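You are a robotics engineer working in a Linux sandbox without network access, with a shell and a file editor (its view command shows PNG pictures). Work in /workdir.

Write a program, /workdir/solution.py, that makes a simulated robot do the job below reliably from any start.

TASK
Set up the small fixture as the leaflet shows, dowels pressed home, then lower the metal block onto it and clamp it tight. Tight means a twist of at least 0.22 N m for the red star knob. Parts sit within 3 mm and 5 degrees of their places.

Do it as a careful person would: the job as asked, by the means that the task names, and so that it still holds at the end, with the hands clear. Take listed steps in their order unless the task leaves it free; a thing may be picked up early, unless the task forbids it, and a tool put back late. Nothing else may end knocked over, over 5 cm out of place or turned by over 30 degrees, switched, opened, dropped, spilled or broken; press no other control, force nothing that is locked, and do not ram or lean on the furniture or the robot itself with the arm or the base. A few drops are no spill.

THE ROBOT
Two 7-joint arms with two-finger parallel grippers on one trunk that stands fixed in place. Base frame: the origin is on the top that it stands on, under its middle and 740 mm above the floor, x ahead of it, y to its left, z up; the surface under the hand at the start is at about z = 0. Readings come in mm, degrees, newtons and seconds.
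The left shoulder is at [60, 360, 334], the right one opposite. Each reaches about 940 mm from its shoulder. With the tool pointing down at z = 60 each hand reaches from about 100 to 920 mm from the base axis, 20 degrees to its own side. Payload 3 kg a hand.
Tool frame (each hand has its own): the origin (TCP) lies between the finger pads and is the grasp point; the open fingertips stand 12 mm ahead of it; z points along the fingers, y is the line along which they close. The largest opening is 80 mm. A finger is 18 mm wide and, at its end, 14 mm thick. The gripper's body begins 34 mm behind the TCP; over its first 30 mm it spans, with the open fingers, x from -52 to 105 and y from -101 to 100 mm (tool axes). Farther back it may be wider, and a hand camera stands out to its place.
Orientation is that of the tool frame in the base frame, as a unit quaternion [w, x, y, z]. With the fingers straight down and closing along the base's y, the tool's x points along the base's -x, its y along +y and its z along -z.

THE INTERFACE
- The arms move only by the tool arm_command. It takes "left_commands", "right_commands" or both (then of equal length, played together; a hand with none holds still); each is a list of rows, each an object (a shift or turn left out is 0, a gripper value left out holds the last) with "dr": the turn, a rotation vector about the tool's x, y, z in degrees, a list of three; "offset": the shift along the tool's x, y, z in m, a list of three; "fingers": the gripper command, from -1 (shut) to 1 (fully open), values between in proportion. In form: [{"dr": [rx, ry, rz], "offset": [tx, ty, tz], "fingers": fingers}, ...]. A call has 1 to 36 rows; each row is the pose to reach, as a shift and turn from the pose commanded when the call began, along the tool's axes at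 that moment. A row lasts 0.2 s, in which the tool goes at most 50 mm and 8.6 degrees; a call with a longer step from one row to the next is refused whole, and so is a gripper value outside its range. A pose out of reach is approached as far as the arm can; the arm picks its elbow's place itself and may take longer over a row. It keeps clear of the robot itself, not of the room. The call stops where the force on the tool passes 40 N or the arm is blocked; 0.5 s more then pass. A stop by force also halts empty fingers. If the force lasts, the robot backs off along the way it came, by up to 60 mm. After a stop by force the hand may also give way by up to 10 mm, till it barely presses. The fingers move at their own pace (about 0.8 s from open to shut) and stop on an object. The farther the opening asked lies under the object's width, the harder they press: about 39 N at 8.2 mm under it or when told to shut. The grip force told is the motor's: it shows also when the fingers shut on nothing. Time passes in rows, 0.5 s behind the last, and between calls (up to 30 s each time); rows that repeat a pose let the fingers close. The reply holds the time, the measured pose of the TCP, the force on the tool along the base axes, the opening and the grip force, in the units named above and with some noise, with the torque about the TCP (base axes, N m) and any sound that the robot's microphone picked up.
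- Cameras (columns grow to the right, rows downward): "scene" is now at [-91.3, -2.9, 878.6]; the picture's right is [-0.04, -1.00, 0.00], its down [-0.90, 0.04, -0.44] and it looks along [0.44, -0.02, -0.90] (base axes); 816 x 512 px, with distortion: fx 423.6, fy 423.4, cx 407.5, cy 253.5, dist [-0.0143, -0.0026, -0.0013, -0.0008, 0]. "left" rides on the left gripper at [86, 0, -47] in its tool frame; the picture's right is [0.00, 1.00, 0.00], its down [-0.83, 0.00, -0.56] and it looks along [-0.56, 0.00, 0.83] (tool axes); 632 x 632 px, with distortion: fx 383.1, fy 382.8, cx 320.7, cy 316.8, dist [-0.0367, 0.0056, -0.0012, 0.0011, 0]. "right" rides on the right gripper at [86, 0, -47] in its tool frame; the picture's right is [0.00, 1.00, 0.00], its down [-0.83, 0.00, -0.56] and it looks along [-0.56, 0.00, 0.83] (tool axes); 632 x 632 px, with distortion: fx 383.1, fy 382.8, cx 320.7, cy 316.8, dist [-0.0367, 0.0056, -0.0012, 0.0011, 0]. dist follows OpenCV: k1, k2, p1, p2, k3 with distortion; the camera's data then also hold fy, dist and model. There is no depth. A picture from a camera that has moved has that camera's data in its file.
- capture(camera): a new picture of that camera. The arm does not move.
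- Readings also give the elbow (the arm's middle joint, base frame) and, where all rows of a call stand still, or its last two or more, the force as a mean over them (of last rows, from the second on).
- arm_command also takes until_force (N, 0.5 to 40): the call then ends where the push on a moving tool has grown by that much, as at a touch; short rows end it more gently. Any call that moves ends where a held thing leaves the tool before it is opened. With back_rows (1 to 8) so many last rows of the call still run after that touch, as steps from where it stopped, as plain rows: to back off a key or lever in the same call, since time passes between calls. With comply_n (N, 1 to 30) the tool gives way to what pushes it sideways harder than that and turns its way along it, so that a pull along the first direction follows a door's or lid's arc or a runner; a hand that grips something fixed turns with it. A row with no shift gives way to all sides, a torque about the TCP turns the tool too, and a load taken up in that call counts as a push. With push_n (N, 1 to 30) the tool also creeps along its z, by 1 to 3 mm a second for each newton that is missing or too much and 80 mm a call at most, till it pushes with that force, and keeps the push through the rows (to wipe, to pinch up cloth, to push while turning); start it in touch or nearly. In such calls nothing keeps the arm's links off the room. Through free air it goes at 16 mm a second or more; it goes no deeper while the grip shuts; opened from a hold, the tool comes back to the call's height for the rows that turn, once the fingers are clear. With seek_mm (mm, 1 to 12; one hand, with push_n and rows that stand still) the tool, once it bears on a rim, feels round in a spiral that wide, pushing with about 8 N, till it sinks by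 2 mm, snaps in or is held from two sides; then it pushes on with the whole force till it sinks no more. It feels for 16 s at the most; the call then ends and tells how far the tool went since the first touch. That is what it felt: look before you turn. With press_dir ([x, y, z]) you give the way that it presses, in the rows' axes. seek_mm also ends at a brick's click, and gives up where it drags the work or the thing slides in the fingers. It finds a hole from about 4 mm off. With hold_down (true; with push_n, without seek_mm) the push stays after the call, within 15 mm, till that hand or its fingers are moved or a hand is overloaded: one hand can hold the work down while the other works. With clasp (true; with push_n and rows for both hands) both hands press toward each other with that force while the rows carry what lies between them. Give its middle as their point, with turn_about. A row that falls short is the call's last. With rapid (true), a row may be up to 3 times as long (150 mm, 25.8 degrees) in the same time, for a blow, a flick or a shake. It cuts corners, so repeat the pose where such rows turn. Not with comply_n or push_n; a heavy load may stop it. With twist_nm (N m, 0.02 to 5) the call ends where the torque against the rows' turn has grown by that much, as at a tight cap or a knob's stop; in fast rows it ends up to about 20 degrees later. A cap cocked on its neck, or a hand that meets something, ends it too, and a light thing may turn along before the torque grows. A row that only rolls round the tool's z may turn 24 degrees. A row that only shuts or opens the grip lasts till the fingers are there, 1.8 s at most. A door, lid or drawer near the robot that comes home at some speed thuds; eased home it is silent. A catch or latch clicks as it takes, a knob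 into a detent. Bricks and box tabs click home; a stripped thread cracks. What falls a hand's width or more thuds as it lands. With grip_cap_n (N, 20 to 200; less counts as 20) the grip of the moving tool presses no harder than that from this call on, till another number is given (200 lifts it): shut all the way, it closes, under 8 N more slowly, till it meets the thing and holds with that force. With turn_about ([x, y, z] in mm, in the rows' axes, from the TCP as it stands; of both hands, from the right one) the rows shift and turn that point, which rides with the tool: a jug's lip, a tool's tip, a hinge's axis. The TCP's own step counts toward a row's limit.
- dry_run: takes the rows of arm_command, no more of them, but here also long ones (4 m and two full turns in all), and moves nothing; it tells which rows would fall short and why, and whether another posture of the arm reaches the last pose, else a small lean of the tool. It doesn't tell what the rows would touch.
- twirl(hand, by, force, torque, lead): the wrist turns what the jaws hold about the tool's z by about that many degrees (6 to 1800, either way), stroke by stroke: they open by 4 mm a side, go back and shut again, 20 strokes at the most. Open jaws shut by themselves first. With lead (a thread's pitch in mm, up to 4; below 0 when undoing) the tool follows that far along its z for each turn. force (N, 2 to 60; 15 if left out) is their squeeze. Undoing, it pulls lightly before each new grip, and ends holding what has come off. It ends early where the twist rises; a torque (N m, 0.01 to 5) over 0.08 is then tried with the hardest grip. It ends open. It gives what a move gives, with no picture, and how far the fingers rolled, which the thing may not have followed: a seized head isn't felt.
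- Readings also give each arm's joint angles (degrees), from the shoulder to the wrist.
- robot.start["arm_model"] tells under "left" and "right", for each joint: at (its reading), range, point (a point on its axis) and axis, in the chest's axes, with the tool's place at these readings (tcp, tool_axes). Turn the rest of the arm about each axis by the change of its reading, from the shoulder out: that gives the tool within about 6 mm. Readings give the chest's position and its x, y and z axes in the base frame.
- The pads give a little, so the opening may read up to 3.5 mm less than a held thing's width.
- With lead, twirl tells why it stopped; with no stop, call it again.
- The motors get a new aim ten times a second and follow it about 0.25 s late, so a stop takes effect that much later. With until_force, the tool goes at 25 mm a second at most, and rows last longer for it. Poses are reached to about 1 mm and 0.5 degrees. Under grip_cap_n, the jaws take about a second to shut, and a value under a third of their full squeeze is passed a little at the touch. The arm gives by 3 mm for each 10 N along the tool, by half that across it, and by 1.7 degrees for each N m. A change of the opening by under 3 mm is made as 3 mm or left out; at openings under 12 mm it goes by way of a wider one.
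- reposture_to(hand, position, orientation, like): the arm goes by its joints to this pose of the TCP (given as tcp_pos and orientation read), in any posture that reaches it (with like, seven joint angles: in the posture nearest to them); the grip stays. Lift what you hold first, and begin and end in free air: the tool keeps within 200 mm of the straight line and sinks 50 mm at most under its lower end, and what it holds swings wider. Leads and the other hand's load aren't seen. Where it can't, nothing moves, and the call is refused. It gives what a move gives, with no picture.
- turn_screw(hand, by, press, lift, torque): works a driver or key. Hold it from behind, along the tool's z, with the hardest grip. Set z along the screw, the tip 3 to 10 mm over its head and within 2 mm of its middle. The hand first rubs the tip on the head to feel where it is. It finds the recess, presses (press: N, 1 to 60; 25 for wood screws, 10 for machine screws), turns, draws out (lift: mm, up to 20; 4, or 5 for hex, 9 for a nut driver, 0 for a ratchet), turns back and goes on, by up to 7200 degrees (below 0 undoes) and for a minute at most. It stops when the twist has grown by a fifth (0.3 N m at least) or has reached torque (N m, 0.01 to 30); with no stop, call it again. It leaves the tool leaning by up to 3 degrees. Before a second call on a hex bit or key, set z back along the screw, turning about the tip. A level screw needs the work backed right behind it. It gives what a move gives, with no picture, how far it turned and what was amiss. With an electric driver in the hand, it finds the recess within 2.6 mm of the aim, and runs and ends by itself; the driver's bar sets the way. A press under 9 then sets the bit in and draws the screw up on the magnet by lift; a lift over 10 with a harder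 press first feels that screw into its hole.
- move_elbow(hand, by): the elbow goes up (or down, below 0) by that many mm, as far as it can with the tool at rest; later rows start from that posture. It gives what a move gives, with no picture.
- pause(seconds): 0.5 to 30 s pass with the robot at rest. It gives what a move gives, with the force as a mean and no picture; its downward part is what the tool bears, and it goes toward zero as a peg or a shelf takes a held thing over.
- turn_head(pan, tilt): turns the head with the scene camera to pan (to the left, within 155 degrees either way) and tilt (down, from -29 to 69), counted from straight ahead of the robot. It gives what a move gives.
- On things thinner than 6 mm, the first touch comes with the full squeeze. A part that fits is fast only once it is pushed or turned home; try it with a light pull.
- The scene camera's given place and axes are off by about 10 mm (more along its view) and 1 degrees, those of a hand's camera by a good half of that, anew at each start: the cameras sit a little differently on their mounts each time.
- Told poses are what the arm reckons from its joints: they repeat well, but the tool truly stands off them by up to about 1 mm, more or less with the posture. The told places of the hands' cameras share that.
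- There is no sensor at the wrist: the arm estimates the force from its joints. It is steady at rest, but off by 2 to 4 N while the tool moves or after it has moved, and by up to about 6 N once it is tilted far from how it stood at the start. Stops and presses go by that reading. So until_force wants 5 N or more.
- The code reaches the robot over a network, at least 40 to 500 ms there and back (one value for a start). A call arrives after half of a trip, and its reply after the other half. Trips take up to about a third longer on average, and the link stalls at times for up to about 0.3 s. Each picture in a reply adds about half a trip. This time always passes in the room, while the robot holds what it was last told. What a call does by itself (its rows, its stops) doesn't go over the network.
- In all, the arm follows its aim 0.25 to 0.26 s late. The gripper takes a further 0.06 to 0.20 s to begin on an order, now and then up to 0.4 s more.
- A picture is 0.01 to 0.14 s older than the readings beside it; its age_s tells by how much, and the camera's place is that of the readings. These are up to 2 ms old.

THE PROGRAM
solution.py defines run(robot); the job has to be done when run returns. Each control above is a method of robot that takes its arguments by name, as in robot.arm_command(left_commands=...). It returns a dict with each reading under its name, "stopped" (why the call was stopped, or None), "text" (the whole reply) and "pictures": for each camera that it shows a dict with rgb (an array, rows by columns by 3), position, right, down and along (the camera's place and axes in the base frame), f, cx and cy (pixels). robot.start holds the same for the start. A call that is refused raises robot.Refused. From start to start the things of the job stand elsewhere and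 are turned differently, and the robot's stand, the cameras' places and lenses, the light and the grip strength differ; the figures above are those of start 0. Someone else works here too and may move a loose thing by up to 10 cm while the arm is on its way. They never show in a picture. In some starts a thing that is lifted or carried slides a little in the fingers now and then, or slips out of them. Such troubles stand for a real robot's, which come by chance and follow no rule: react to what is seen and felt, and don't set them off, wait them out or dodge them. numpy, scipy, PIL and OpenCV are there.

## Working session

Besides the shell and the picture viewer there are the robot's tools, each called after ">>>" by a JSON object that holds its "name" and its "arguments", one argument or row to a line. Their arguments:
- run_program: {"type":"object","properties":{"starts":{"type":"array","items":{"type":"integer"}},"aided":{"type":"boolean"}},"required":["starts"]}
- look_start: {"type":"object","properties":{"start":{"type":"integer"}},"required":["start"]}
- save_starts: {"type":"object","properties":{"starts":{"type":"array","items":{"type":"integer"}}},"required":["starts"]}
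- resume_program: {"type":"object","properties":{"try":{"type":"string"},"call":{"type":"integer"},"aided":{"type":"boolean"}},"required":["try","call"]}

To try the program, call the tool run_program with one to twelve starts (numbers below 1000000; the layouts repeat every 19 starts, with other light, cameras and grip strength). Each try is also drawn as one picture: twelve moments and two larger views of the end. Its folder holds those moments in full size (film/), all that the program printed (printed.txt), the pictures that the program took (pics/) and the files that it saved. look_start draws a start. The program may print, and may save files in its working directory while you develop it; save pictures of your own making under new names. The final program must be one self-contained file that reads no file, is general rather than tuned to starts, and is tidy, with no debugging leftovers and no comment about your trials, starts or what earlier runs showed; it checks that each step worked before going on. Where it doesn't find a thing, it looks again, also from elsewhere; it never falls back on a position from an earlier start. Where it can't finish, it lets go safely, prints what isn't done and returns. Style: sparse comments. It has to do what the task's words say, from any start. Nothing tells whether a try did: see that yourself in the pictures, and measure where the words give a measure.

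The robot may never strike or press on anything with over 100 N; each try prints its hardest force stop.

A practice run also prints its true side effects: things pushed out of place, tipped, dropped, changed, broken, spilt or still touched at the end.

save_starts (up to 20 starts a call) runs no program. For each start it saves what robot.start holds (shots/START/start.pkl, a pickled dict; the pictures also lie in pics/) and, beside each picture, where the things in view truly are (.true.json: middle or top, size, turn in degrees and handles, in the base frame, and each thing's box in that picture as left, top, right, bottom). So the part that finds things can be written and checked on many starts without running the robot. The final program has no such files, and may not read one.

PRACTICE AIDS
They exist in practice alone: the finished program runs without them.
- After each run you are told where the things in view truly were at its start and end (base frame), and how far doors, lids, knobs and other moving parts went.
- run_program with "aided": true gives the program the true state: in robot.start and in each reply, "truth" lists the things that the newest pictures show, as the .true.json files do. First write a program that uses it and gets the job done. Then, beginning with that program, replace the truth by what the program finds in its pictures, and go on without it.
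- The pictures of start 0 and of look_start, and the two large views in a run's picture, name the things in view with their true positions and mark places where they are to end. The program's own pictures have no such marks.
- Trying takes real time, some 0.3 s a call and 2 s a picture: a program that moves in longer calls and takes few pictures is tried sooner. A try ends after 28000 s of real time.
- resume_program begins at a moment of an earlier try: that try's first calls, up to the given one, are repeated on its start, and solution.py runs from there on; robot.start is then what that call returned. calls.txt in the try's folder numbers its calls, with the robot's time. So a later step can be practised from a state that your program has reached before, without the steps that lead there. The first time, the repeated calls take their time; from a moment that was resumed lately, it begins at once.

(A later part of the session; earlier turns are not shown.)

>>> {"name": "run_program", "arguments": {
  "starts": [8],
  "aided": true
}}

```text
start 8: the program crashed; ended at 294 s after 171 calls; force stops 0; side effects: none; picture: runs/011_start8/film.png
truly, at the start (base frame, mm): pallet plate middle [254.0, 324.0, 9.0], turned -164.0 degrees; metal block middle [237.0, -273.0, 29.0], turned 59.0 degrees; clamp strap middle [390.0, -306.0, 6.0], turned -46.0 degrees; thin dowel middle [389.0, 305.0, 6.0], turned -118.0 degrees; thick dowel middle [349.0, 117.0, 8.0], turned 151.0 degrees; red star knob middle [496.0, -272.0, 12.0], turned 96.0 degrees; leaflet middle [631.0, -35.0, 133.0], turned -90.0 degrees; dowel holder middle [415.0, 170.0, 8.0], turned -90.0 degrees
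truly, at the end (base frame, mm): pallet plate middle [325.0, -50.0, 59.0], turned -90.0 degrees; metal block middle [237.0, -273.0, 29.0], turned 59.0 degrees; clamp strap middle [390.0, -306.0, 6.0], turned -46.0 degrees; thin dowel middle [325.0, -17.0, 68.0], turned 86.0 degrees; thick dowel middle [200.0, 180.0, 8.0], turned 47.0 degrees; red star knob middle [496.0, -272.0, 12.0], turned 96.0 degrees; dowel holder middle [415.0, 170.0, 8.0], turned -90.0 degrees; leaflet middle [631.0, -35.0, 133.0], turned -90.0 degrees
.1 -0.8  0.2] o 31.7 {'until_force': 10} 
    #164 t281 arm_co r [341.2 121.2  22.1] f [-0.2 -0.6  0.8] o 31.7 {'until_force': 10} 
    #165 t282 arm_co r [341.  122.2  15.8] f [-0.6 -0.7  0.2] o 31.7 {'until_force': 10} 
    pic 029 right #166 ([349.0, 117.0, 8.0], 151.0, 90)
    fit thick [0.1 0.5 0.2] [ 0.4 -0.  -0. ] q 0.85 at [350.  117.7   8.2]
    #167 t284 arm_co r [341.1 122.1  15.9] f [-0.7 -0.7  0.6] o 14.6  
    #168 t286 arm_co r [341.6 121.9  41.3] f [ 0.1 -1.  -0.9] o 14.6  
    grip [ 1.5  0.  12.7] [-70.7   0.  -70.7]
   = (right, <[  0.  -33.   74.5] y105.0>)
  > lower right <[  0.  -33.   74.5] y105.0>
   #170 t290 arm_co r [336.9  38.4 280.8] f [ 1.1 -0.1 -0.3] o 0.0  heard: thud | stopped in row 18 (right hand): the held thing left the tool; the commanded pose is now the measured one
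trouble: the right arm was stopped on its way: stopped in row 18 (right hand): the held thing left the tool; the commanded pose is now the measured one
 > recover
  #171 t294 arm_co l [428.9 618.3 449.2] f [1.6 1.  0.4] o 79.9  
Traceback (most recent call last):
  File "solution.py", line 1135, in work
    self.mount(name)
    ~~~~~~~~~~^^^^^^
  File "solution.py", line 1196, in g
    r = f(self, *a, **k)
  File "solution.py", line 1105, in mount
    short = self.lower(arm, seat)
  File "solution.py", line 1196, in g
    r = f(self, *a, **k)
  File "solution.py", line 1082, in lower
    self.travel(arm, raised(arm.fixture @ seat, ENTRY[name] + 25) @ inv(arm.grip))
    ~~~~~~~~~~~^^^^^^^^^^^^^^^^^^^^^^^^^^^^^^^^^^^^^^^^^^^^^^^^^^^^^^^^^^^^^^^^^^^
  File "solution.py", line 814, in travel
    raise Trouble(f"the {arm.side} arm was stopped on its way: {arm.stopped}")
<run_path>.Trouble: the right arm was stopped on its way: stopped in row 18 (right hand): the held thing left the tool; the commanded pose is now the measured one

During handling of the above exception, another exception occurred:

Traceback (most recent call last):
  File "solution.py", line 1145, in run
    Job(robot).work()
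    ~~~~~~~~~~~~~~~^^
  File "solution.py", line 1139, in work
    self.recover()
    ~~~~~~~~~~~~^^
  File "solution.py", line 1196, in g
    r = f(self, *a, **k)
  File "solution.py", line 1125, in recover
    raise Trouble("held")
<run_path>.Trouble: held
```

```bash
cd /workdir; cat $(ls -d runs/* | tail -1)/printed.txt | cut -c1-220 | head -330
```

```text
 > survey
  #1 t1 arm_co l [562.3 289.4 400.5] f [ 1.2  0.6 -0.4] o 79.9  
  #2 t3 repost l [428.3 618.3 400.1] f [ 1.8  0.2 -1.4] o 79.9  
  #3 t5 arm_co r [ 487.9 -181.   400. ] f [ 1.5 -0.6 -1.3] o 79.9  
  #4 t7 repost r [ 428.3 -618.5  399.6] f [ 0.9 -0.4 -1. ] o 79.9  
  pic 001 scene #5
  = []
 > calibrate left
  #7 t13 arm_co l [428.2 618.3 400.2] f [ 1.5  0.2 -1.2] o 79.9  
  #9 t21 arm_co l [373.5 -30.6 205.3] f [-2.1  0.  -1.5] o 79.9  
  #10 t22 arm_co l [372.4 -29.8 205.3] f [-2.3 -1.  -1.5] o 79.9  
  pic 002 left #11
  #13 t24 arm_co l [372.4 -29.8 205.3] f [-2.2 -1.  -1.5] o 79.9  
  #15 t28 arm_co l [327.3 -44.1 207.2] f [ 1.7  1.2 -0.8] o 79.9  
  pic 003 left #16
  #18 t29 arm_co l [327.3 -44.1 207.2] f [ 1.7  1.3 -0.7] o 79.9  
  #20 t36 arm_co l [344.3  30.8 177.7] f [0.5 0.  0.1] o 79.9  
  pic 004 left #21
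  #23 t38 arm_co l [344.3  30.8 177.7] f [0.5 0.  0.1] o 79.9  
  #25 t41 arm_co l [357.9 -13.6 207.1] f [ 0.9 -0.7  1.4] o 79.9  
  pic 005 left #26
  #28 t43 arm_co l [357.9 -13.6 207.1] f [ 0.8 -0.7  1.5] o 79.9  
  #30 t48 arm_co l [321.9  -8.3 186.4] f [-0.6 -1.9  0.9] o 79.9  
  pic 006 left #31
  #33 t49 arm_co l [321.9  -8.3 186.4] f [-0.5 -1.9  0.8] o 79.9  
  #35 t56 arm_co l [311.5 -28.  205.3] f [1.4 1.2 2.2] o 79.9  
  pic 007 left #36
  [324.9 -49.6  -0.    0.    0.1   0.2] [ -3.4   0.2 -14.5  -0.4   0.4  -0.3]
 > calibrate right
  #38 t58 arm_co r [ 428.7 -617.9  399.6] f [ 0.6 -0.4 -2.3] o 79.9  
  dry_run: left hand would fall short: row 24, 25 (row 24: joint 2, 7 at its end (1 is at the shoulder); short by 12.0 mm and 138.0 degrees; another posture of the arm reaches the last pose)
  #40 t60 arm_co l [311.2 -28.8 400.1] f [2.6 1.9 1. ] o 79.9  
  #41 t64 repost l [429.5 617.5 399.9] f [ 1.  -0.1  1.3] o 79.9  
  #43 t72 arm_co r [386.5 -49.5 205.9] f [ 0.9 -0.1  1.1] o 79.9  
  pic 008 right #44
  #46 t74 arm_co r [386.3 -49.4 206.1] f [ 1.  -0.2  0.6] o 79.9  
  #48 t77 arm_co r [341.2 -34.9 206. ] f [0.9 1.1 0. ] o 79.9  
  pic 009 right #49
  #51 t79 arm_co r [341.2 -34.9 206. ] f [1.  0.9 0. ] o 79.9  
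  #53 t85 arm_co r [ 355.4 -109.1  178.4] f [ 1.9  0.  -0.2] o 79.9  
  pic 010 right #54
  #56 t87 arm_co r [ 355.4 -109.1  178.4] f [1.9 0.2 0. ] o 79.9  
  #58 t90 arm_co r [371.1 -64.8 206.9] f [ 0.9  0.5 -0.3] o 79.9  
  pic 011 right #59
  [326.3 -49.9   0.1   0.1   0.    0.4] [ 1.6  6.6  8.   0.1 -0.1 -0.1]
 > mount plate
  > bring plate
   > inspect plate
    > survey
     #61 t100 arm_co r [ 428.1 -618.5  399.5] f [ 1.9  0.6 -0.5] o 79.9  
     pic 012 scene #62 ([254.0, 324.0, 9.0], -164.0, 0)
     = []
    #64 t103 arm_co r [ 428.2 -618.4  399.5] f [ 2.1  0.8 -0.6] o 79.9  
    #66 t111 arm_co r [346.7  11.5 220.6] f [ 0.3 -1.7  0.3] o 79.9  
    #67 t114 arm_co r [305.3 326.1 134.7] f [ 1.4 -0.5  0. ] o 79.9  
    pic 013 right #68 ([254.0, 324.0, 9.0], -164.0, 0)
    <[255.  323.2   9. ] y-73.8>
   > pick right plate <[255.  323.2   9. ] y-73.8>
    #70 t117 arm_co r [305.5 326.  134.7] f [ 1.6 -0.6 -0.1] o 72.0  
    #72 t119 arm_co r [272.3 327.2  66.7] f [ 0.7 -0.2  0.4] o 72.0  
    pic 014 right #73 ([254.0, 324.0, 9.0], -164.0, 0)
    fit plate [ 0.2 -0.1  0.1] [ 0.  0. -0.] q 0.94 at [255.2 323.    9.1]
    #74 t122 arm_co r [271.8 329.   38.7] f [0.1 0.7 0.3] o 72.0 {'until_force': 10} 
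    #75 t123 arm_co r [272.8 328.2  21.7] f [1.9 1.4 0. ] o 72.0 {'until_force': 10} 
    #76 t125 arm_co r [272.2 327.6  16.4] f [ 0.8 -0.4 -0.1] o 72.0 {'until_force': 10} 
    pic 015 right #77 ([254.0, 324.0, 9.0], -164.0, 0)
    fit plate [-0.1 -0.2 -0.1] [0. 0. 0.] q 0.88 at [255.2 322.8   9.1]
    #78 t127 arm_co r [272.2 327.5  16.3] f [ 2.8 -0.3  1.8] o 55.9  
    #79 t129 arm_co r [272.6 327.5  40.9] f [ 2.8 -0.5 -5.8] o 55.9  
    grip [11.5 -0.  15. ] [ 50.4   0.  -86.4]
   = (right, <[ 0.  0. 59.] y-0.0>)
  > lower right <[ 0.  0. 59.] y-0.0>
   #81 t135 arm_co r [328.  -32.  103.6] f [ 0.6 -0.4 -3.2] o 55.9  
   > watch right
    pic 016 right #82 ([328.0, -51.0, 96.0], -90.0, 0)
    fit plate [ 1.9 -1.2 -0.5] [-0.   0.1  0.1] q 0.88 at [330.1 -50.7  96. ]
    fit fixture [0.2 0.3 0. ] [ 0.  0. -0.] q 1.00 at [326.5 -49.7   0.1]
    = <[326.5 -49.7   0.1] y0.4>
    grip [12.3 -1.8 16. ] [ 50.4  -0.2 -86.4]
   #83 t137 arm_co r [324.3 -31.3  89.2] f [ 0.8  0.4 -2.7] o 55.9 {'until_force': 10} 
   #84 t138 arm_co r [324.5 -30.8  83.1] f [ 1.2 -0.9 -3.4] o 55.9 {'until_force': 10} 
   #85 t139 arm_co r [324.7 -31.1  80. ] f [ 0.6  0.4 -2.3] o 55.9 {'until_force': 10} 
   #86 t142 arm_co r [325.  -30.7  66.3] f [ 1.  -0.5  0.6] o 55.9 {'until_force': 10} 
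   = -0.4536667534662797
  pic 017 right #87 ([325.0, -50.0, 59.0], -90.0, 0)
short by -0.4536667534662797
  > let_go right
   #88 t144 arm_co r [325.1 -31.   66.4] f [ 1.7 -0.5  0.2] o 66.0  
   #89 t147 arm_co r [324.1 -31.  109.9] f [ 1.1 -1.   0.1] o 66.0  
 > mount thin
  > bring thin
   > inspect thin
    > survey
     #91 t156 arm_co r [ 433.8 -573.5  381. ] f [ 2.  -0.2 -2.4] o 66.0  
     #92 t157 arm_co r [ 428.9 -617.8  399.3] f [ 1.9  0.  -0.8] o 66.0  
     pic 018 scene #93 ([389.0, 305.0, 6.0], -118.0, 90)
     = []
    #95 t160 arm_co r [ 428.9 -617.7  399.2] f [ 1.6  0.  -0.8] o 79.9  
    #97 t168 arm_co r [436.4  88.8 191. ] f [1.4 0.8 0. ] o 79.9  
    #98 t171 arm_co r [437.2 285.8 133.4] f [0.8 0.1 0.2] o 79.9  
    pic 019 right #99 ([389.0, 305.0, 6.0], -118.0, 90)
    <[389.3 304.8   6. ] y61.6>
   dry_run: left hand would fall short: row 21, 22, 23, 24, 25, 26, 27, 28, 29, 30, 31, 32, 33, 34, 35 (row 21: the arm would meet the other arm; short by 16.0 mm and 9.0 degrees; no clear posture reaches the las
   > pick right thin <[389.3 304.8   6. ] y-118.4>
    #102 t174 arm_co r [437.2 285.8 133.4] f [ 0.6 -0.2  0.1] o 28.3  
    #104 t178 arm_co r [385.1 298.6  66. ] f [ 1.4 -1.4  0.2] o 28.3  
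    pic 020 right #105 ([389.0, 305.0, 6.0], -118.0, 90)
    fit thin [ 1.3 -0.3  0.1] [-1.3  0.   0. ] q 0.60 at [390.6 304.5   6. ]
    #106 t181 arm_co r [387.2 297.1  37.9] f [ 0.6 -0.1 -0.6] o 28.3 {'until_force': 10} 
    #107 t183 arm_co r [387.8 297.6  21.6] f [ 1.3 -0.3 -0.8] o 28.3 {'until_force': 10} 
    #108 t184 arm_co r [387.  297.9  15.4] f [ 1.  -1.5 -0.8] o 28.3 {'until_force': 10} 
    pic 021 right #109 ([389.0, 305.0, 6.0], -118.0, 90)
    fit thin [-0.6 -0.1  0.3] [0.3 0.  0. ] q 0.71 at [390.  304.5   6.3]
    #110 t186 arm_co r [387.1 298.   15.7] f [ 1.1 -1.2 -0.6] o 10.6  
    #111 t187 arm_co r [387.2 297.7  40.5] f [ 2.3 -0.2 -0.6] o 10.6  
    grip [-3.2  0.  11.7] [ 92.7  -0.  -37.6]
   = (right, <[ 0.  33.  74.5] y-90.0>)
  > lower right <[ 0.  33.  74.5] y-90.0>
   #113 t194 arm_co r [326.   -7.4 114.9] f [-0.1  0.   0.6] o 10.6  
   > watch right
    pic 022 right #114 ([326.0, -17.0, 107.0], 87.0, 180)
    fit thin [ 1.1  0.4 -0.5] [ 0.  -0.5  0.2] q 0.40 at [327.1 -16.6 107. ]
    fit fixture+plate [ 0.2  0.  -0.5] [-0.1  0.1 -0.2] q 0.96 at [326.5 -49.9  -0.4]
    = <[326.5 -49.9  -0.4] y0.2>
    grip [-3.8 -1.1 11.5] [ 92.3   0.  -38.5]
   #115 t196 arm_co r [325.6  -7.6 101.5] f [-0.2 -0.3  0.8] o 10.6 {'until_force': 10} 
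   #116 t198 arm_co r [324.9  -7.7  95.4] f [ 0.7 -0.2  2.1] o 10.6 {'until_force': 10} 
   #117 t199 arm_co r [326.   -7.7  92.6] f [-0.7 -1.6  2.3] o 10.6 {'until_force': 10} 
   #118 t202 arm_co r [325.2  -7.4  84.4] f [-2.6 -1.1  6.4] o 10.6 {'until_force': 7} 
   = 2.4439285223782576
  pic 023 right #119 ([325.0, -17.0, 77.0], 86.0, 180)
short by 2.4439285223782576
  > let_go right
   #120 t204 arm_co r [325.2  -7.4  84.4] f [-1.5 -0.2 -0.1] o 20.6  
   #121 t206 arm_co r [325.3  -7.3 126.9] f [0.3 0.4 1.8] o 20.6  
  > press thin
   #123 t208 arm_co r [325.2  -7.3 126.7] f [0.1 0.5 1.7] o 0.0  
   #125 t214 arm_co r [326.4 -17.  114.2] f [ 1.4  0.  -0.1] o 0.0  
   pic 024 right #126 ([325.0, -17.0, 77.0], 86.0, 180)
   #127 t215 arm_co r [326.2 -16.9 106.5] f [ 0.5 -0.7  1.4] o 0.0  
   #128 t217 arm_co r [326.7 -16.7 103. ] f [ 0.8 -0.6  0.2] o 0.0 {'until_force': 6} stopped in row 4 (right hand): TOUCH
   #129 t218 arm_co r [325.7 -16.5 103. ] f [ 1.  -0.9  3.4] o 0.0  
   #130 t219 arm_co r [326.1 -16.2 102.8] f [ 0.9 -0.8  6.5] o 0.0  
   #131 t221 arm_co r [326.2 -16.1 101.5] f [ 1.3 -0.8  6.1] o 0.0  
   #132 t222 arm_co r [326.3 -16.3 100.8] f [ 0.7 -1.3  7.7] o 0.0  
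   #133 t223 arm_co r [326.  -16.  100.3] f [ 1.9 -3.8 11. ] o 0.0  
   #134 t224 arm_co r [326.3 -16.3  99.9] f [-0.1 -3.3 13.2] o 0.0  
   #135 t226 arm_co r [326.4 -16.1  99.1] f [-1.  -3.8 16.1] o 0.0  
   #136 t227 arm_co r [326.  -16.   98.6] f [ 0.2 -5.  19.7] o 0.0  
   #137 t228 arm_co r [326.3 -16.3  98.6] f [-0.8 -3.  21. ] o 0.0  
   #138 t230 arm_co r [326.3 -16.3  98.1] f [-2.3 -3.6 24.4] o 0.0  
   #139 t231 arm_co r [326.  -16.2  95.5] f [ 0.2 -3.8 17.4] o 0.0  heard: snap
   #140 t232 arm_co r [326.2 -16.4  94.2] f [-1.9 -5.7 21.6] o 0.0  
   #141 t234 arm_co r [326.2 -16.5  94.2] f [-2.7 -6.8 25.7] o 0.0  
   #142 t235 arm_co r [326.2 -16.5  94.2] f [-3.3 -7.7 29.4] o 0.0  
   #143 t236 arm_co r [326.2 -16.5  94.1] f [-3.8 -8.6 33.2] o 0.0  
   #144 t238 arm_co r [325.7 -17.6 115.1] f [ 1.7 -0.4 -0.7] o 0.0  
   pic 025 right #145 ([325.0, -17.0, 68.0], 86.0, 179)
 > mount thick
  > bring thick
   > inspect thick
    > survey
     #147 t247 arm_co r [ 422.2 -592.3  387.3] f [ 2.5 -0.3 -1.2] o 0.0  
     #148 t249 arm_co r [ 428.5 -617.7  400.2] f [ 1.1  0.3 -1.5] o 0.0  
     #149 t253 repost r [ 428.7 -618.   399.8] f [ 1.1 -1.3 -1.1] o 0.0  
     pic 026 scene #150 ([349.0, 117.0, 8.0], 151.0, 90)
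     = []
    #152 t256 arm_co r [ 428.7 -617.7  399.6] f [ 1.  -1.4 -1. ] o 79.9  
    #154 t264 arm_co r [397.6  62.2 172.1] f [ 1.3 -0.9  0.8] o 79.9  
    #155 t266 arm_co r [396.  118.8 133.9] f [ 1.3 -0.2 -0.7] o 79.9  
    pic 027 right #156 ([349.0, 117.0, 8.0], 151.0, 90)
    <[349.8 116.3   8. ] y153.1>
   > pick right thick <[349.8 116.3   8. ] y153.1>
    #158 t269 arm_co r [396.  118.7 133.9] f [ 1.7 -0.4 -0.7] o 31.7  
    #160 t275 arm_co r [342.5 120.4  68.8] f [ 0.  -1.   0.5] o 31.7  
    #161 t277 arm_co r [340.9 120.9  66.5] f [-0.7 -2.   0. ] o 31.7  
    pic 028 right #162 ([349.0, 117.0, 8.0], 151.0, 90)
    fit thick [ 0.   0.9 -0. ] [0.3 0.  0. ] q 0.69 at [349.9 117.2   8. ]
    #163 t279 arm_co r [341.4 121.9  37.9] f [ 0.1 -0.8  0.2] o 31.7 {'until_force': 10} 
    #164 t281 arm_co r [341.2 121.2  22.1] f [-0.2 -0.6  0.8] o 31.7 {'until_force': 10} 
    #165 t282 arm_co r [341.  122.2  15.8] f [-0.6 -0.7  0.2] o 31.7 {'until_force': 10} 
    pic 029 right #166 ([349.0, 117.0, 8.0], 151.0, 90)
    fit thick [0.1 0.5 0.2] [ 0.4 -0.  -0. ] q 0.85 at [350.  117.7   8.2]
    #167 t284 arm_co r [341.1 122.1  15.9] f [-0.7 -0.7  0.6] o 14.6  
    #168 t286 arm_co r [341.6 121.9  41.3] f [ 0.1 -1.  -0.9] o 14.6  
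    grip [ 1.5  0.  12.7] [-70.7   0.  -70.7]
   = (right, <[  0.  -33.   74.5] y105.0>)
  > lower right <[  0.  -33.   74.5] y105.0>
   #170 t290 arm_co r [336.9  38.4 280.8] f [ 1.1 -0.1 -0.3] o 0.0  heard: thud | stopped in row 18 (right hand): the held thing left the tool; the commanded pose is now the measured one
trouble: the right arm was stopped on its way: stopped in row 18 (right hand): the held thing left the tool; the commanded pose is now the measured one
 > recover
  #171 t294 arm_co l [428.9 618.3 449.2] f [1.6 1.  0.4] o 79.9  
Traceback (most recent call last):
  File "solution.py", line 1135, in work
    self.mount(name)
    ~~~~~~~~~~^^^^^^
  File "solution.py", line 1196, in g
    r = f(self, *a, **k)
  File "solution.py", line 1105, in mount
    short = self.lower(arm, seat)
  File "solution.py", line 1196, in g
    r = f(self, *a, **k)
  File "solution.py", line 1082, in lower
    self.travel(arm, raised(arm.fixture @ seat, ENTRY[name] + 25) @ inv(arm.grip))
    ~~~~~~~~~~~^^^^^^^^^^^^^^^^^^^^^^^^^^^^^^^^^^^^^^^^^^^^^^^^^^^^^^^^^^^^^^^^^^^
  File "solution.py", line 814, in travel
    raise Trouble(f"the {arm.side} arm was stopped on its way: {arm.stopped}")
<run_path>.Trouble: the right arm was stopped on its way: stopped in row 18 (right hand): the held thing left the tool; the commanded pose is now the measured one

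During handling of the above exception, another exception occurred:

Traceback (most recent call last):
  File "solution.py", line 1145, in run
    Job(robot).work()
    ~~~~~~~~~~~~~~~^^
  File "solution.py", line 1139, in work
    self.recover()
    ~~~~~~~~~~~~^^
  File "solution.py", line 1196, in g
    r = f(self, *a, **k)
  File "solution.py", line 1125, in recover
    raise Trouble("held")
<run_path>.Trouble: held
```

```bash
cd /workdir && ls -la . src dev runs && wc -l src/* && cat src/1_geometry.py
```

```text
.:
total 92
drwxr-xr-x  8 agent agent  4096 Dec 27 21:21 .
drwxr-xr-x 22 root  root   4096 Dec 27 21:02 ..
drwxr-xr-x  2 agent agent  4096 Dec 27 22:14 dev
drwxr-xr-x  2 agent agent  4096 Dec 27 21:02 pics
drwxr-xr-x 13 agent agent  4096 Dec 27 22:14 runs
drwxr-xr-x 21 agent agent  4096 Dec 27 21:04 shots
-rw-r--r--  1 agent agent 57929 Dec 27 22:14 solution.py
drwxr-xr-x  2 agent agent  4096 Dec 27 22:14 src
drwxr-xr-x  3 agent agent  4096 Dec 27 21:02 start0

dev:
total 17940
drwxr-xr-x 2 agent agent    4096 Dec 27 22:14 .
drwxr-xr-x 8 agent agent    4096 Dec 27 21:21 ..
-rw-r--r-- 1 agent agent 1035732 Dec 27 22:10 a.png
-rw-r--r-- 1 agent agent 3643672 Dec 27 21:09 b.png
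-rw-r--r-- 1 agent agent    1467 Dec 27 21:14 ba.py
-rw-r--r-- 1 agent agent    2108 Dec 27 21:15 ba2.py
-rw-r--r-- 1 agent agent    2008 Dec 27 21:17 ba3.py
-rw-r--r-- 1 agent agent     501 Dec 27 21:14 ba_005_start0.pkl
-rw-r--r-- 1 agent agent     501 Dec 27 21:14 ba_005_start2.pkl
-rw-r--r-- 1 agent agent    2124 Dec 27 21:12 base0.py
-rw-r--r-- 1 agent agent 3258569 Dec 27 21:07 c.png
-rw-r--r-- 1 agent agent    4838 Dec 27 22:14 debug.py
-rw-r--r-- 1 agent agent    2776 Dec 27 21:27 exp1.py
-rw-r--r-- 1 agent agent    6603 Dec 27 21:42 exp2.py
-rw-r--r-- 1 agent agent     721 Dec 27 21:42 exp2a.py
-rw-r--r-- 1 agent agent    2370 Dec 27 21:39 exp_common.py
-rw-r--r-- 1 agent agent     891 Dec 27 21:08 geo.py
-rw-r--r-- 1 agent agent     840 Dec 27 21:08 kin.py
-rw-r--r-- 1 agent agent     601 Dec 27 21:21 lib.py
-rw-r--r-- 1 agent agent     722 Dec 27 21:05 listtruth.py
-rw-r--r-- 1 agent agent 2393849 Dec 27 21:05 m0.png
-rw-r--r-- 1 agent agent 2009740 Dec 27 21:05 m12.png
-rw-r--r-- 1 agent agent 1516743 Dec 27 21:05 m16.png
-rw-r--r-- 1 agent agent 2297253 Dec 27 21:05 m4.png
-rw-r--r-- 1 agent agent 2053256 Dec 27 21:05 m8.png
-rwxr-xr-x 1 agent agent     272 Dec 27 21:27 mk.sh
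-rw-r--r-- 1 agent agent     935 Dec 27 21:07 mont.py
-rw-r--r-- 1 agent agent    1553 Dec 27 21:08 t1.py
-rw-r--r-- 1 agent agent    1327 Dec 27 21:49 t10.py
-rw-r--r-- 1 agent agent     759 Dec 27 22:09 t11.py
-rw-r--r-- 1 agent agent     961 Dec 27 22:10 t12.py
-rw-r--r-- 1 agent agent    1008 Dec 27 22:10 t13.py
-rw-r--r-- 1 agent agent    1012 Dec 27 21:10 t2.py
-rw-r--r-- 1 agent agent    2267 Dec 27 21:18 t3.py
-rw-r--r-- 1 agent agent    1171 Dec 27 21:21 t4.py
-rw-r--r-- 1 agent agent    1396 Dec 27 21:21 t5.py
-rw-r--r-- 1 agent agent    1633 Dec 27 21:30 t6.py
-rw-r--r-- 1 agent agent    1118 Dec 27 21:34 t7.py
-rw-r--r-- 1 agent agent     507 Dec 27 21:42 t8.py
-rw-r--r-- 1 agent agent     871 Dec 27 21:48 t9.py
-rw-r--r-- 1 agent agent    4119 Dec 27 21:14 vis.py

runs:
total 52
drwxr-xr-x 13 agent agent 4096 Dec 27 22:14 .
drwxr-xr-x  8 agent agent 4096 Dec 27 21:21 ..
drwxr-xr-x  3 agent agent 4096 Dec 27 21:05 002_start1
drwxr-xr-x  4 agent agent 4096 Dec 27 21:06 003_start0
drwxr-xr-x  4 agent agent 4096 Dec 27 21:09 004_start0
drwxr-xr-x  4 agent agent 4096 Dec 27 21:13 005_start0
drwxr-xr-x  4 agent agent 4096 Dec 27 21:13 005_start2
drwxr-xr-x  4 agent agent 4096 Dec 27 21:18 006_start0
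drwxr-xr-x  4 agent agent 4096 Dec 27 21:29 007_start8
drwxr-xr-x  4 agent agent 4096 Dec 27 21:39 008_start8
drwxr-xr-x  4 agent agent 4096 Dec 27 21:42 009_start8
drwxr-xr-x  4 agent agent 4096 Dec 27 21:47 010_start1
drwxr-xr-x  4 agent agent 4096 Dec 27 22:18 011_start8

src:
total 68
drwxr-xr-x 2 agent agent  4096 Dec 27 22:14 .
drwxr-xr-x 8 agent agent  4096 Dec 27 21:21 ..
-rw-r--r-- 1 agent agent  7885 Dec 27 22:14 1_geometry.py
-rw-r--r-- 1 agent agent  6867 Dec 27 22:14 2_camera.py
-rw-r--r-- 1 agent agent  6866 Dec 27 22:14 3_search.py
-rw-r--r-- 1 agent agent  7451 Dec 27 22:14 4_arm.py
-rw-r--r-- 1 agent agent  5543 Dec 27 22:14 5_plan.py
-rw-r--r-- 1 agent agent 18473 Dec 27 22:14 6_job.py
  230 src/1_geometry.py
  136 src/2_camera.py
  124 src/3_search.py
  149 src/4_arm.py
  121 src/5_plan.py
  381 src/6_job.py
 1141 total
"""Sets up the small fixture as its leaflet shows and clamps the metal block on it.

Lengths are in mm and angles in degrees. A pose is a 4 x 4 matrix in the base frame.
The fixture's frame lies on the table under the pallet's middle, with x toward the stud.
"""
import itertools

import cv2
import numpy as np
from numpy.linalg import inv, norm
from scipy.spatial.transform import Rotation


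class Trouble(Exception):
    """A step did not work."""


# ---------------------------------------------------------------- poses

def pose(at=(0, 0, 0), yaw=0, pitch=0, roll=0):
    T = np.eye(4)
    T[:3, :3] = Rotation.from_euler("ZYX", [yaw, pitch, roll], degrees=True).as_matrix()
    T[:3, 3] = at
    return T


def tool(at, yaw, pitch=0):
    """The tool pointing down; a positive pitch raises the side with the camera."""
    return pose(at, yaw, 180 + pitch)


def twist(v):
    T = np.eye(4)
    T[:3, :3] = cv2.Rodrigues(np.radians(np.asarray(v[3:6], float)))[0]
    T[:3, 3] = v[:3]
    return T


def untwist(T):
    return np.r_[T[:3, 3], Rotation.from_matrix(T[:3, :3]).as_rotvec(degrees=True)]


def shifted(T, by):
    T = T.copy()
    T[:3, 3] += by
    return T


def raised(T, height):
    return shifted(T, (0, 0, height))


def apply(T, points):
    return np.asarray(points, float) @ T[:3, :3].T + T[:3, 3]


def heading(T):
    """The turn about the vertical, told by the y axis."""
    return np.degrees(np.arctan2(-T[0, 1], T[1, 1]))


def wrap(angle, period=360):
    return (angle + period / 2) % period - period / 2


def angle_between(a, b):
    return np.degrees(np.arccos(np.clip(a @ b / norm(a) / norm(b), -1, 1)))


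# ---------------------------------------------------------------- shapes

def line(a, b, n, trim=0.06):
    """Samples of an edge: rows of point and direction."""
    a, b = np.array(a, float), np.array(b, float)
    t = np.linspace(trim, 1 - trim, n)[:, None]
    return np.c_[a + (b - a) * t, np.tile((b - a) / norm(b - a), (n, 1))]


def polygon(corners, step, trim=0.06):
    corners = np.array(corners, float)
    return np.vstack([line(a, b, max(2, int(norm(b - a) / step)), trim)
                      for a, b in zip(corners, np.roll(corners, -1, 0))])


def rectangle(x0, x1, y0, y1, z, step, trim=0.06):
    return polygon([(x0, y0, z), (x1, y0, z), (x1, y1, z), (x0, y1, z)], step, trim)


def circle(x, y, z, r, n=16):
    a = np.arange(n) * 2 * np.pi / n
    c, s = np.cos(a), np.sin(a)
    return np.c_[x + r * c, y + r * s, np.full(n, z), -s, c, np.zeros(n)]


def corners(half):
    return np.array(list(itertools.product((-1, 1), repeat=3))) * half


def chamfered(half, by):
    return np.vstack([corners(np.array(half) - by * (1 - np.eye(3)[k])) for k in range(3)])


def turned(*rings):
    return np.vstack([circle(0, 0, z, r, 32)[:, :3] for z, r in rings])


def box(x0, x1, y0, y1, z0, z1):
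    return pose(((x0 + x1) / 2, (y0 + y1) / 2, (z0 + z1) / 2)), np.abs([x1 - x0, y1 - y0, z1 - z0]) / 2


def post(x, y, r, z0, z1):
    return box(x - r, x + r, y - r, y + r, z0, z1)


def placed(T, boxes):
    return [(T @ B, half) for B, half in boxes]


def skin(boxes, step):
    """Points that cover the faces of boxes."""
    found = []
    for B, half in boxes:
        grid = np.stack(np.meshgrid(*[np.linspace(-h, h, int(2 * h / step) + 2) for h in half]), -1).reshape(-1, 3)
        found.append(apply(B, grid[(np.abs(grid) > half - 1e-6).any(1)]))
    return np.vstack(found)


def distance(points, boxes):
    """How far the nearest of the points is from the boxes; below zero inside."""
    least = np.inf
    if len(points):
        for B, half in boxes:
            out = np.abs((points - B[:3, 3]) @ B[:3, :3]) - half
            least = min(least, (norm(np.maximum(out, 0), axis=1) + np.minimum(out.max(1), 0)).min())
    return least


def hidden(eye, points, boxes, grow):
    """Which points lie behind one of the boxes, seen from the eye."""
    behind = np.zeros(len(points), bool)
    for B, half in boxes:
        start = (eye - B[:3, 3]) @ B[:3, :3]
        if (np.abs(start) < half + grow).all():
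            continue
        way = (points - eye) @ B[:3, :3] + 1e-9
        a, b = (-half - grow - start) / way, (half + grow - start) / way
        enter, leave = np.minimum(a, b).max(1), np.maximum(a, b).min(1)
        behind |= (enter < leave) & (enter < 1) & (leave > 0)
    return behind


class Shape:
    """Boxes for collisions, a convex hull for the outline, and marks on faces that look along z."""

    def __init__(self, boxes, hull=None, marks=(), step=5):
        self.boxes, self.hull = boxes, hull
        self.marks = np.vstack([np.zeros((0, 6)), *marks])
        self.half = boxes[0][1]
        self.points = skin(boxes, step)


def solid(half):
    return [(np.eye(4), np.array(half, float))]


def dowel(r):
    return Shape(solid((r, r, 14)), turned((-14, r - 2), (-10, r), (10, r), (14, r - 2)), [circle(0, 0, 14, r - 2, 24)])


PINS = ((0, 66), (-16, -66), (16, -66))
POST_TOP, PIN_TOP, PALLET_TOP, BLOCK_TOP, STRAP_TOP, STUD_TOP = 50, 60.5, 68, 126, 138, 158.5
STUD_X, HEEL_X, DOWEL_Y = 62, 92, 33
PLATE_HOLES = [(x, y, 4.3) for x, y in PINS] + [(0, DOWEL_Y, 6.1), (0, -DOWEL_Y, 8.1)]
STRAP_HOLES = [(7, 0, 4.7), (37, 0, 4.3)]
LEAFLET_BOARD = pose((76, 0, 135), pitch=-60)

SHAPES = {
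    "fixture": Shape([box(-45, 108, -98, 98, 0, 10), post(STUD_X, 0, 7, 10, 18), post(STUD_X, 0, 4, 18, STUD_TOP),
                      post(HEEL_X, 0, 8, 10, BLOCK_TOP), post(HEEL_X, 0, 4, BLOCK_TOP, 137)]
                     + [post(x, y, 8, 10, POST_TOP) for x, y in PINS]
                     + [post(x, y, 4, POST_TOP, PIN_TOP) for x, y in PINS],
                     marks=[rectangle(-44.9, 108.1, -97.5, 97.9, 9.4, 5), rectangle(-40.1, -28.1, -34.8, 35.2, 9.4, 3, 0.2)]),
    "leaflet": Shape([(LEAFLET_BOARD, np.array([152, 212, 3.0])), box(10, 195, -210, 210, 0, 4)],
                     apply(LEAFLET_BOARD, corners((150, 208, 1))), step=8),
    "holder": Shape(solid((22, 55, 8)), chamfered((22, 55, 8), 1)),
    "plate": Shape(solid((28, 79, 9)), chamfered((28, 79, 9), 0.6), [circle(x, y, 9, r) for x, y, r in PLATE_HOLES]),
    "thin": dowel(6),
    "thick": dowel(8),
    "block": Shape(solid((28, 52, 29)), chamfered((28, 52, 29), 1.7),
                   [rectangle(-26.3, 26.3, -50.3, 50.3, 29, 4), rectangle(-17.1, 17.1, 21.1, 45.2, 29, 4, 0.25),
                    rectangle(-17.1, 17.1, -45.2, -21.1, 29, 4, 0.25)]),
    "strap": Shape(solid((49, 12, 6)), chamfered((49, 12, 6), 0.6), [circle(x, y, 6, r) for x, y, r in STRAP_HOLES]),
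    "knob": Shape(solid((19, 19, 11.5)), None, [circle(0, 0, 11.5, 9.2, 28), circle(0, 0, 11.5, 4.25, 20)]),
}
DOWELS = ("thin", "thick")
SEATS = {
    "plate": pose((0, 0, POST_TOP + 9)),
    "thin": pose((0, DOWEL_Y, PALLET_TOP)),
    "thick": pose((0, -DOWEL_Y, PALLET_TOP)),
    "block": pose((0, 0, PALLET_TOP + 29)),
    "strap": pose((STUD_X - 7, 0, BLOCK_TOP + 6)),
    "knob": pose((STUD_X, 0, STRAP_TOP + 11.5)),
}

PALM = [box(-19, 19, -102, 102, -70, -34), box(-23, 23, -102, 102, -110, -70), box(-53, -19, -17, 17, -82, -44),
        box(72, 110, -15, 15, -82, -47), box(20, 75, -8, 8, -100, -66), box(-45, 45, -100, 100, -155, -106),
        box(-50, 50, -50, 50, -265, -155)]


def finger_boxes(opening):
    y = opening / 2
    return [b for s in (1, -1) for b in (box(-9, 9, s * y, s * (y + 14), -8, 12),
                                         box(-10.5, 10.5, s * (y + 7), s * (y + 25), -34, -8))]


def alone(name):
    return {name: np.eye(4)}


def boxes_of(things):
    return [b for name, T in things.items() for b in placed(T, SHAPES[name].boxes)]


def lying(name, x, y, yaw):
    """The pose of a loose thing on the table."""
    if name in DOWELS:
        return pose((x, y, SHAPES[name].half[0]), yaw, 90)
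    return pose((x, y, 0 if name in ("fixture", "leaflet") else SHAPES[name].half[2]), yaw)
```

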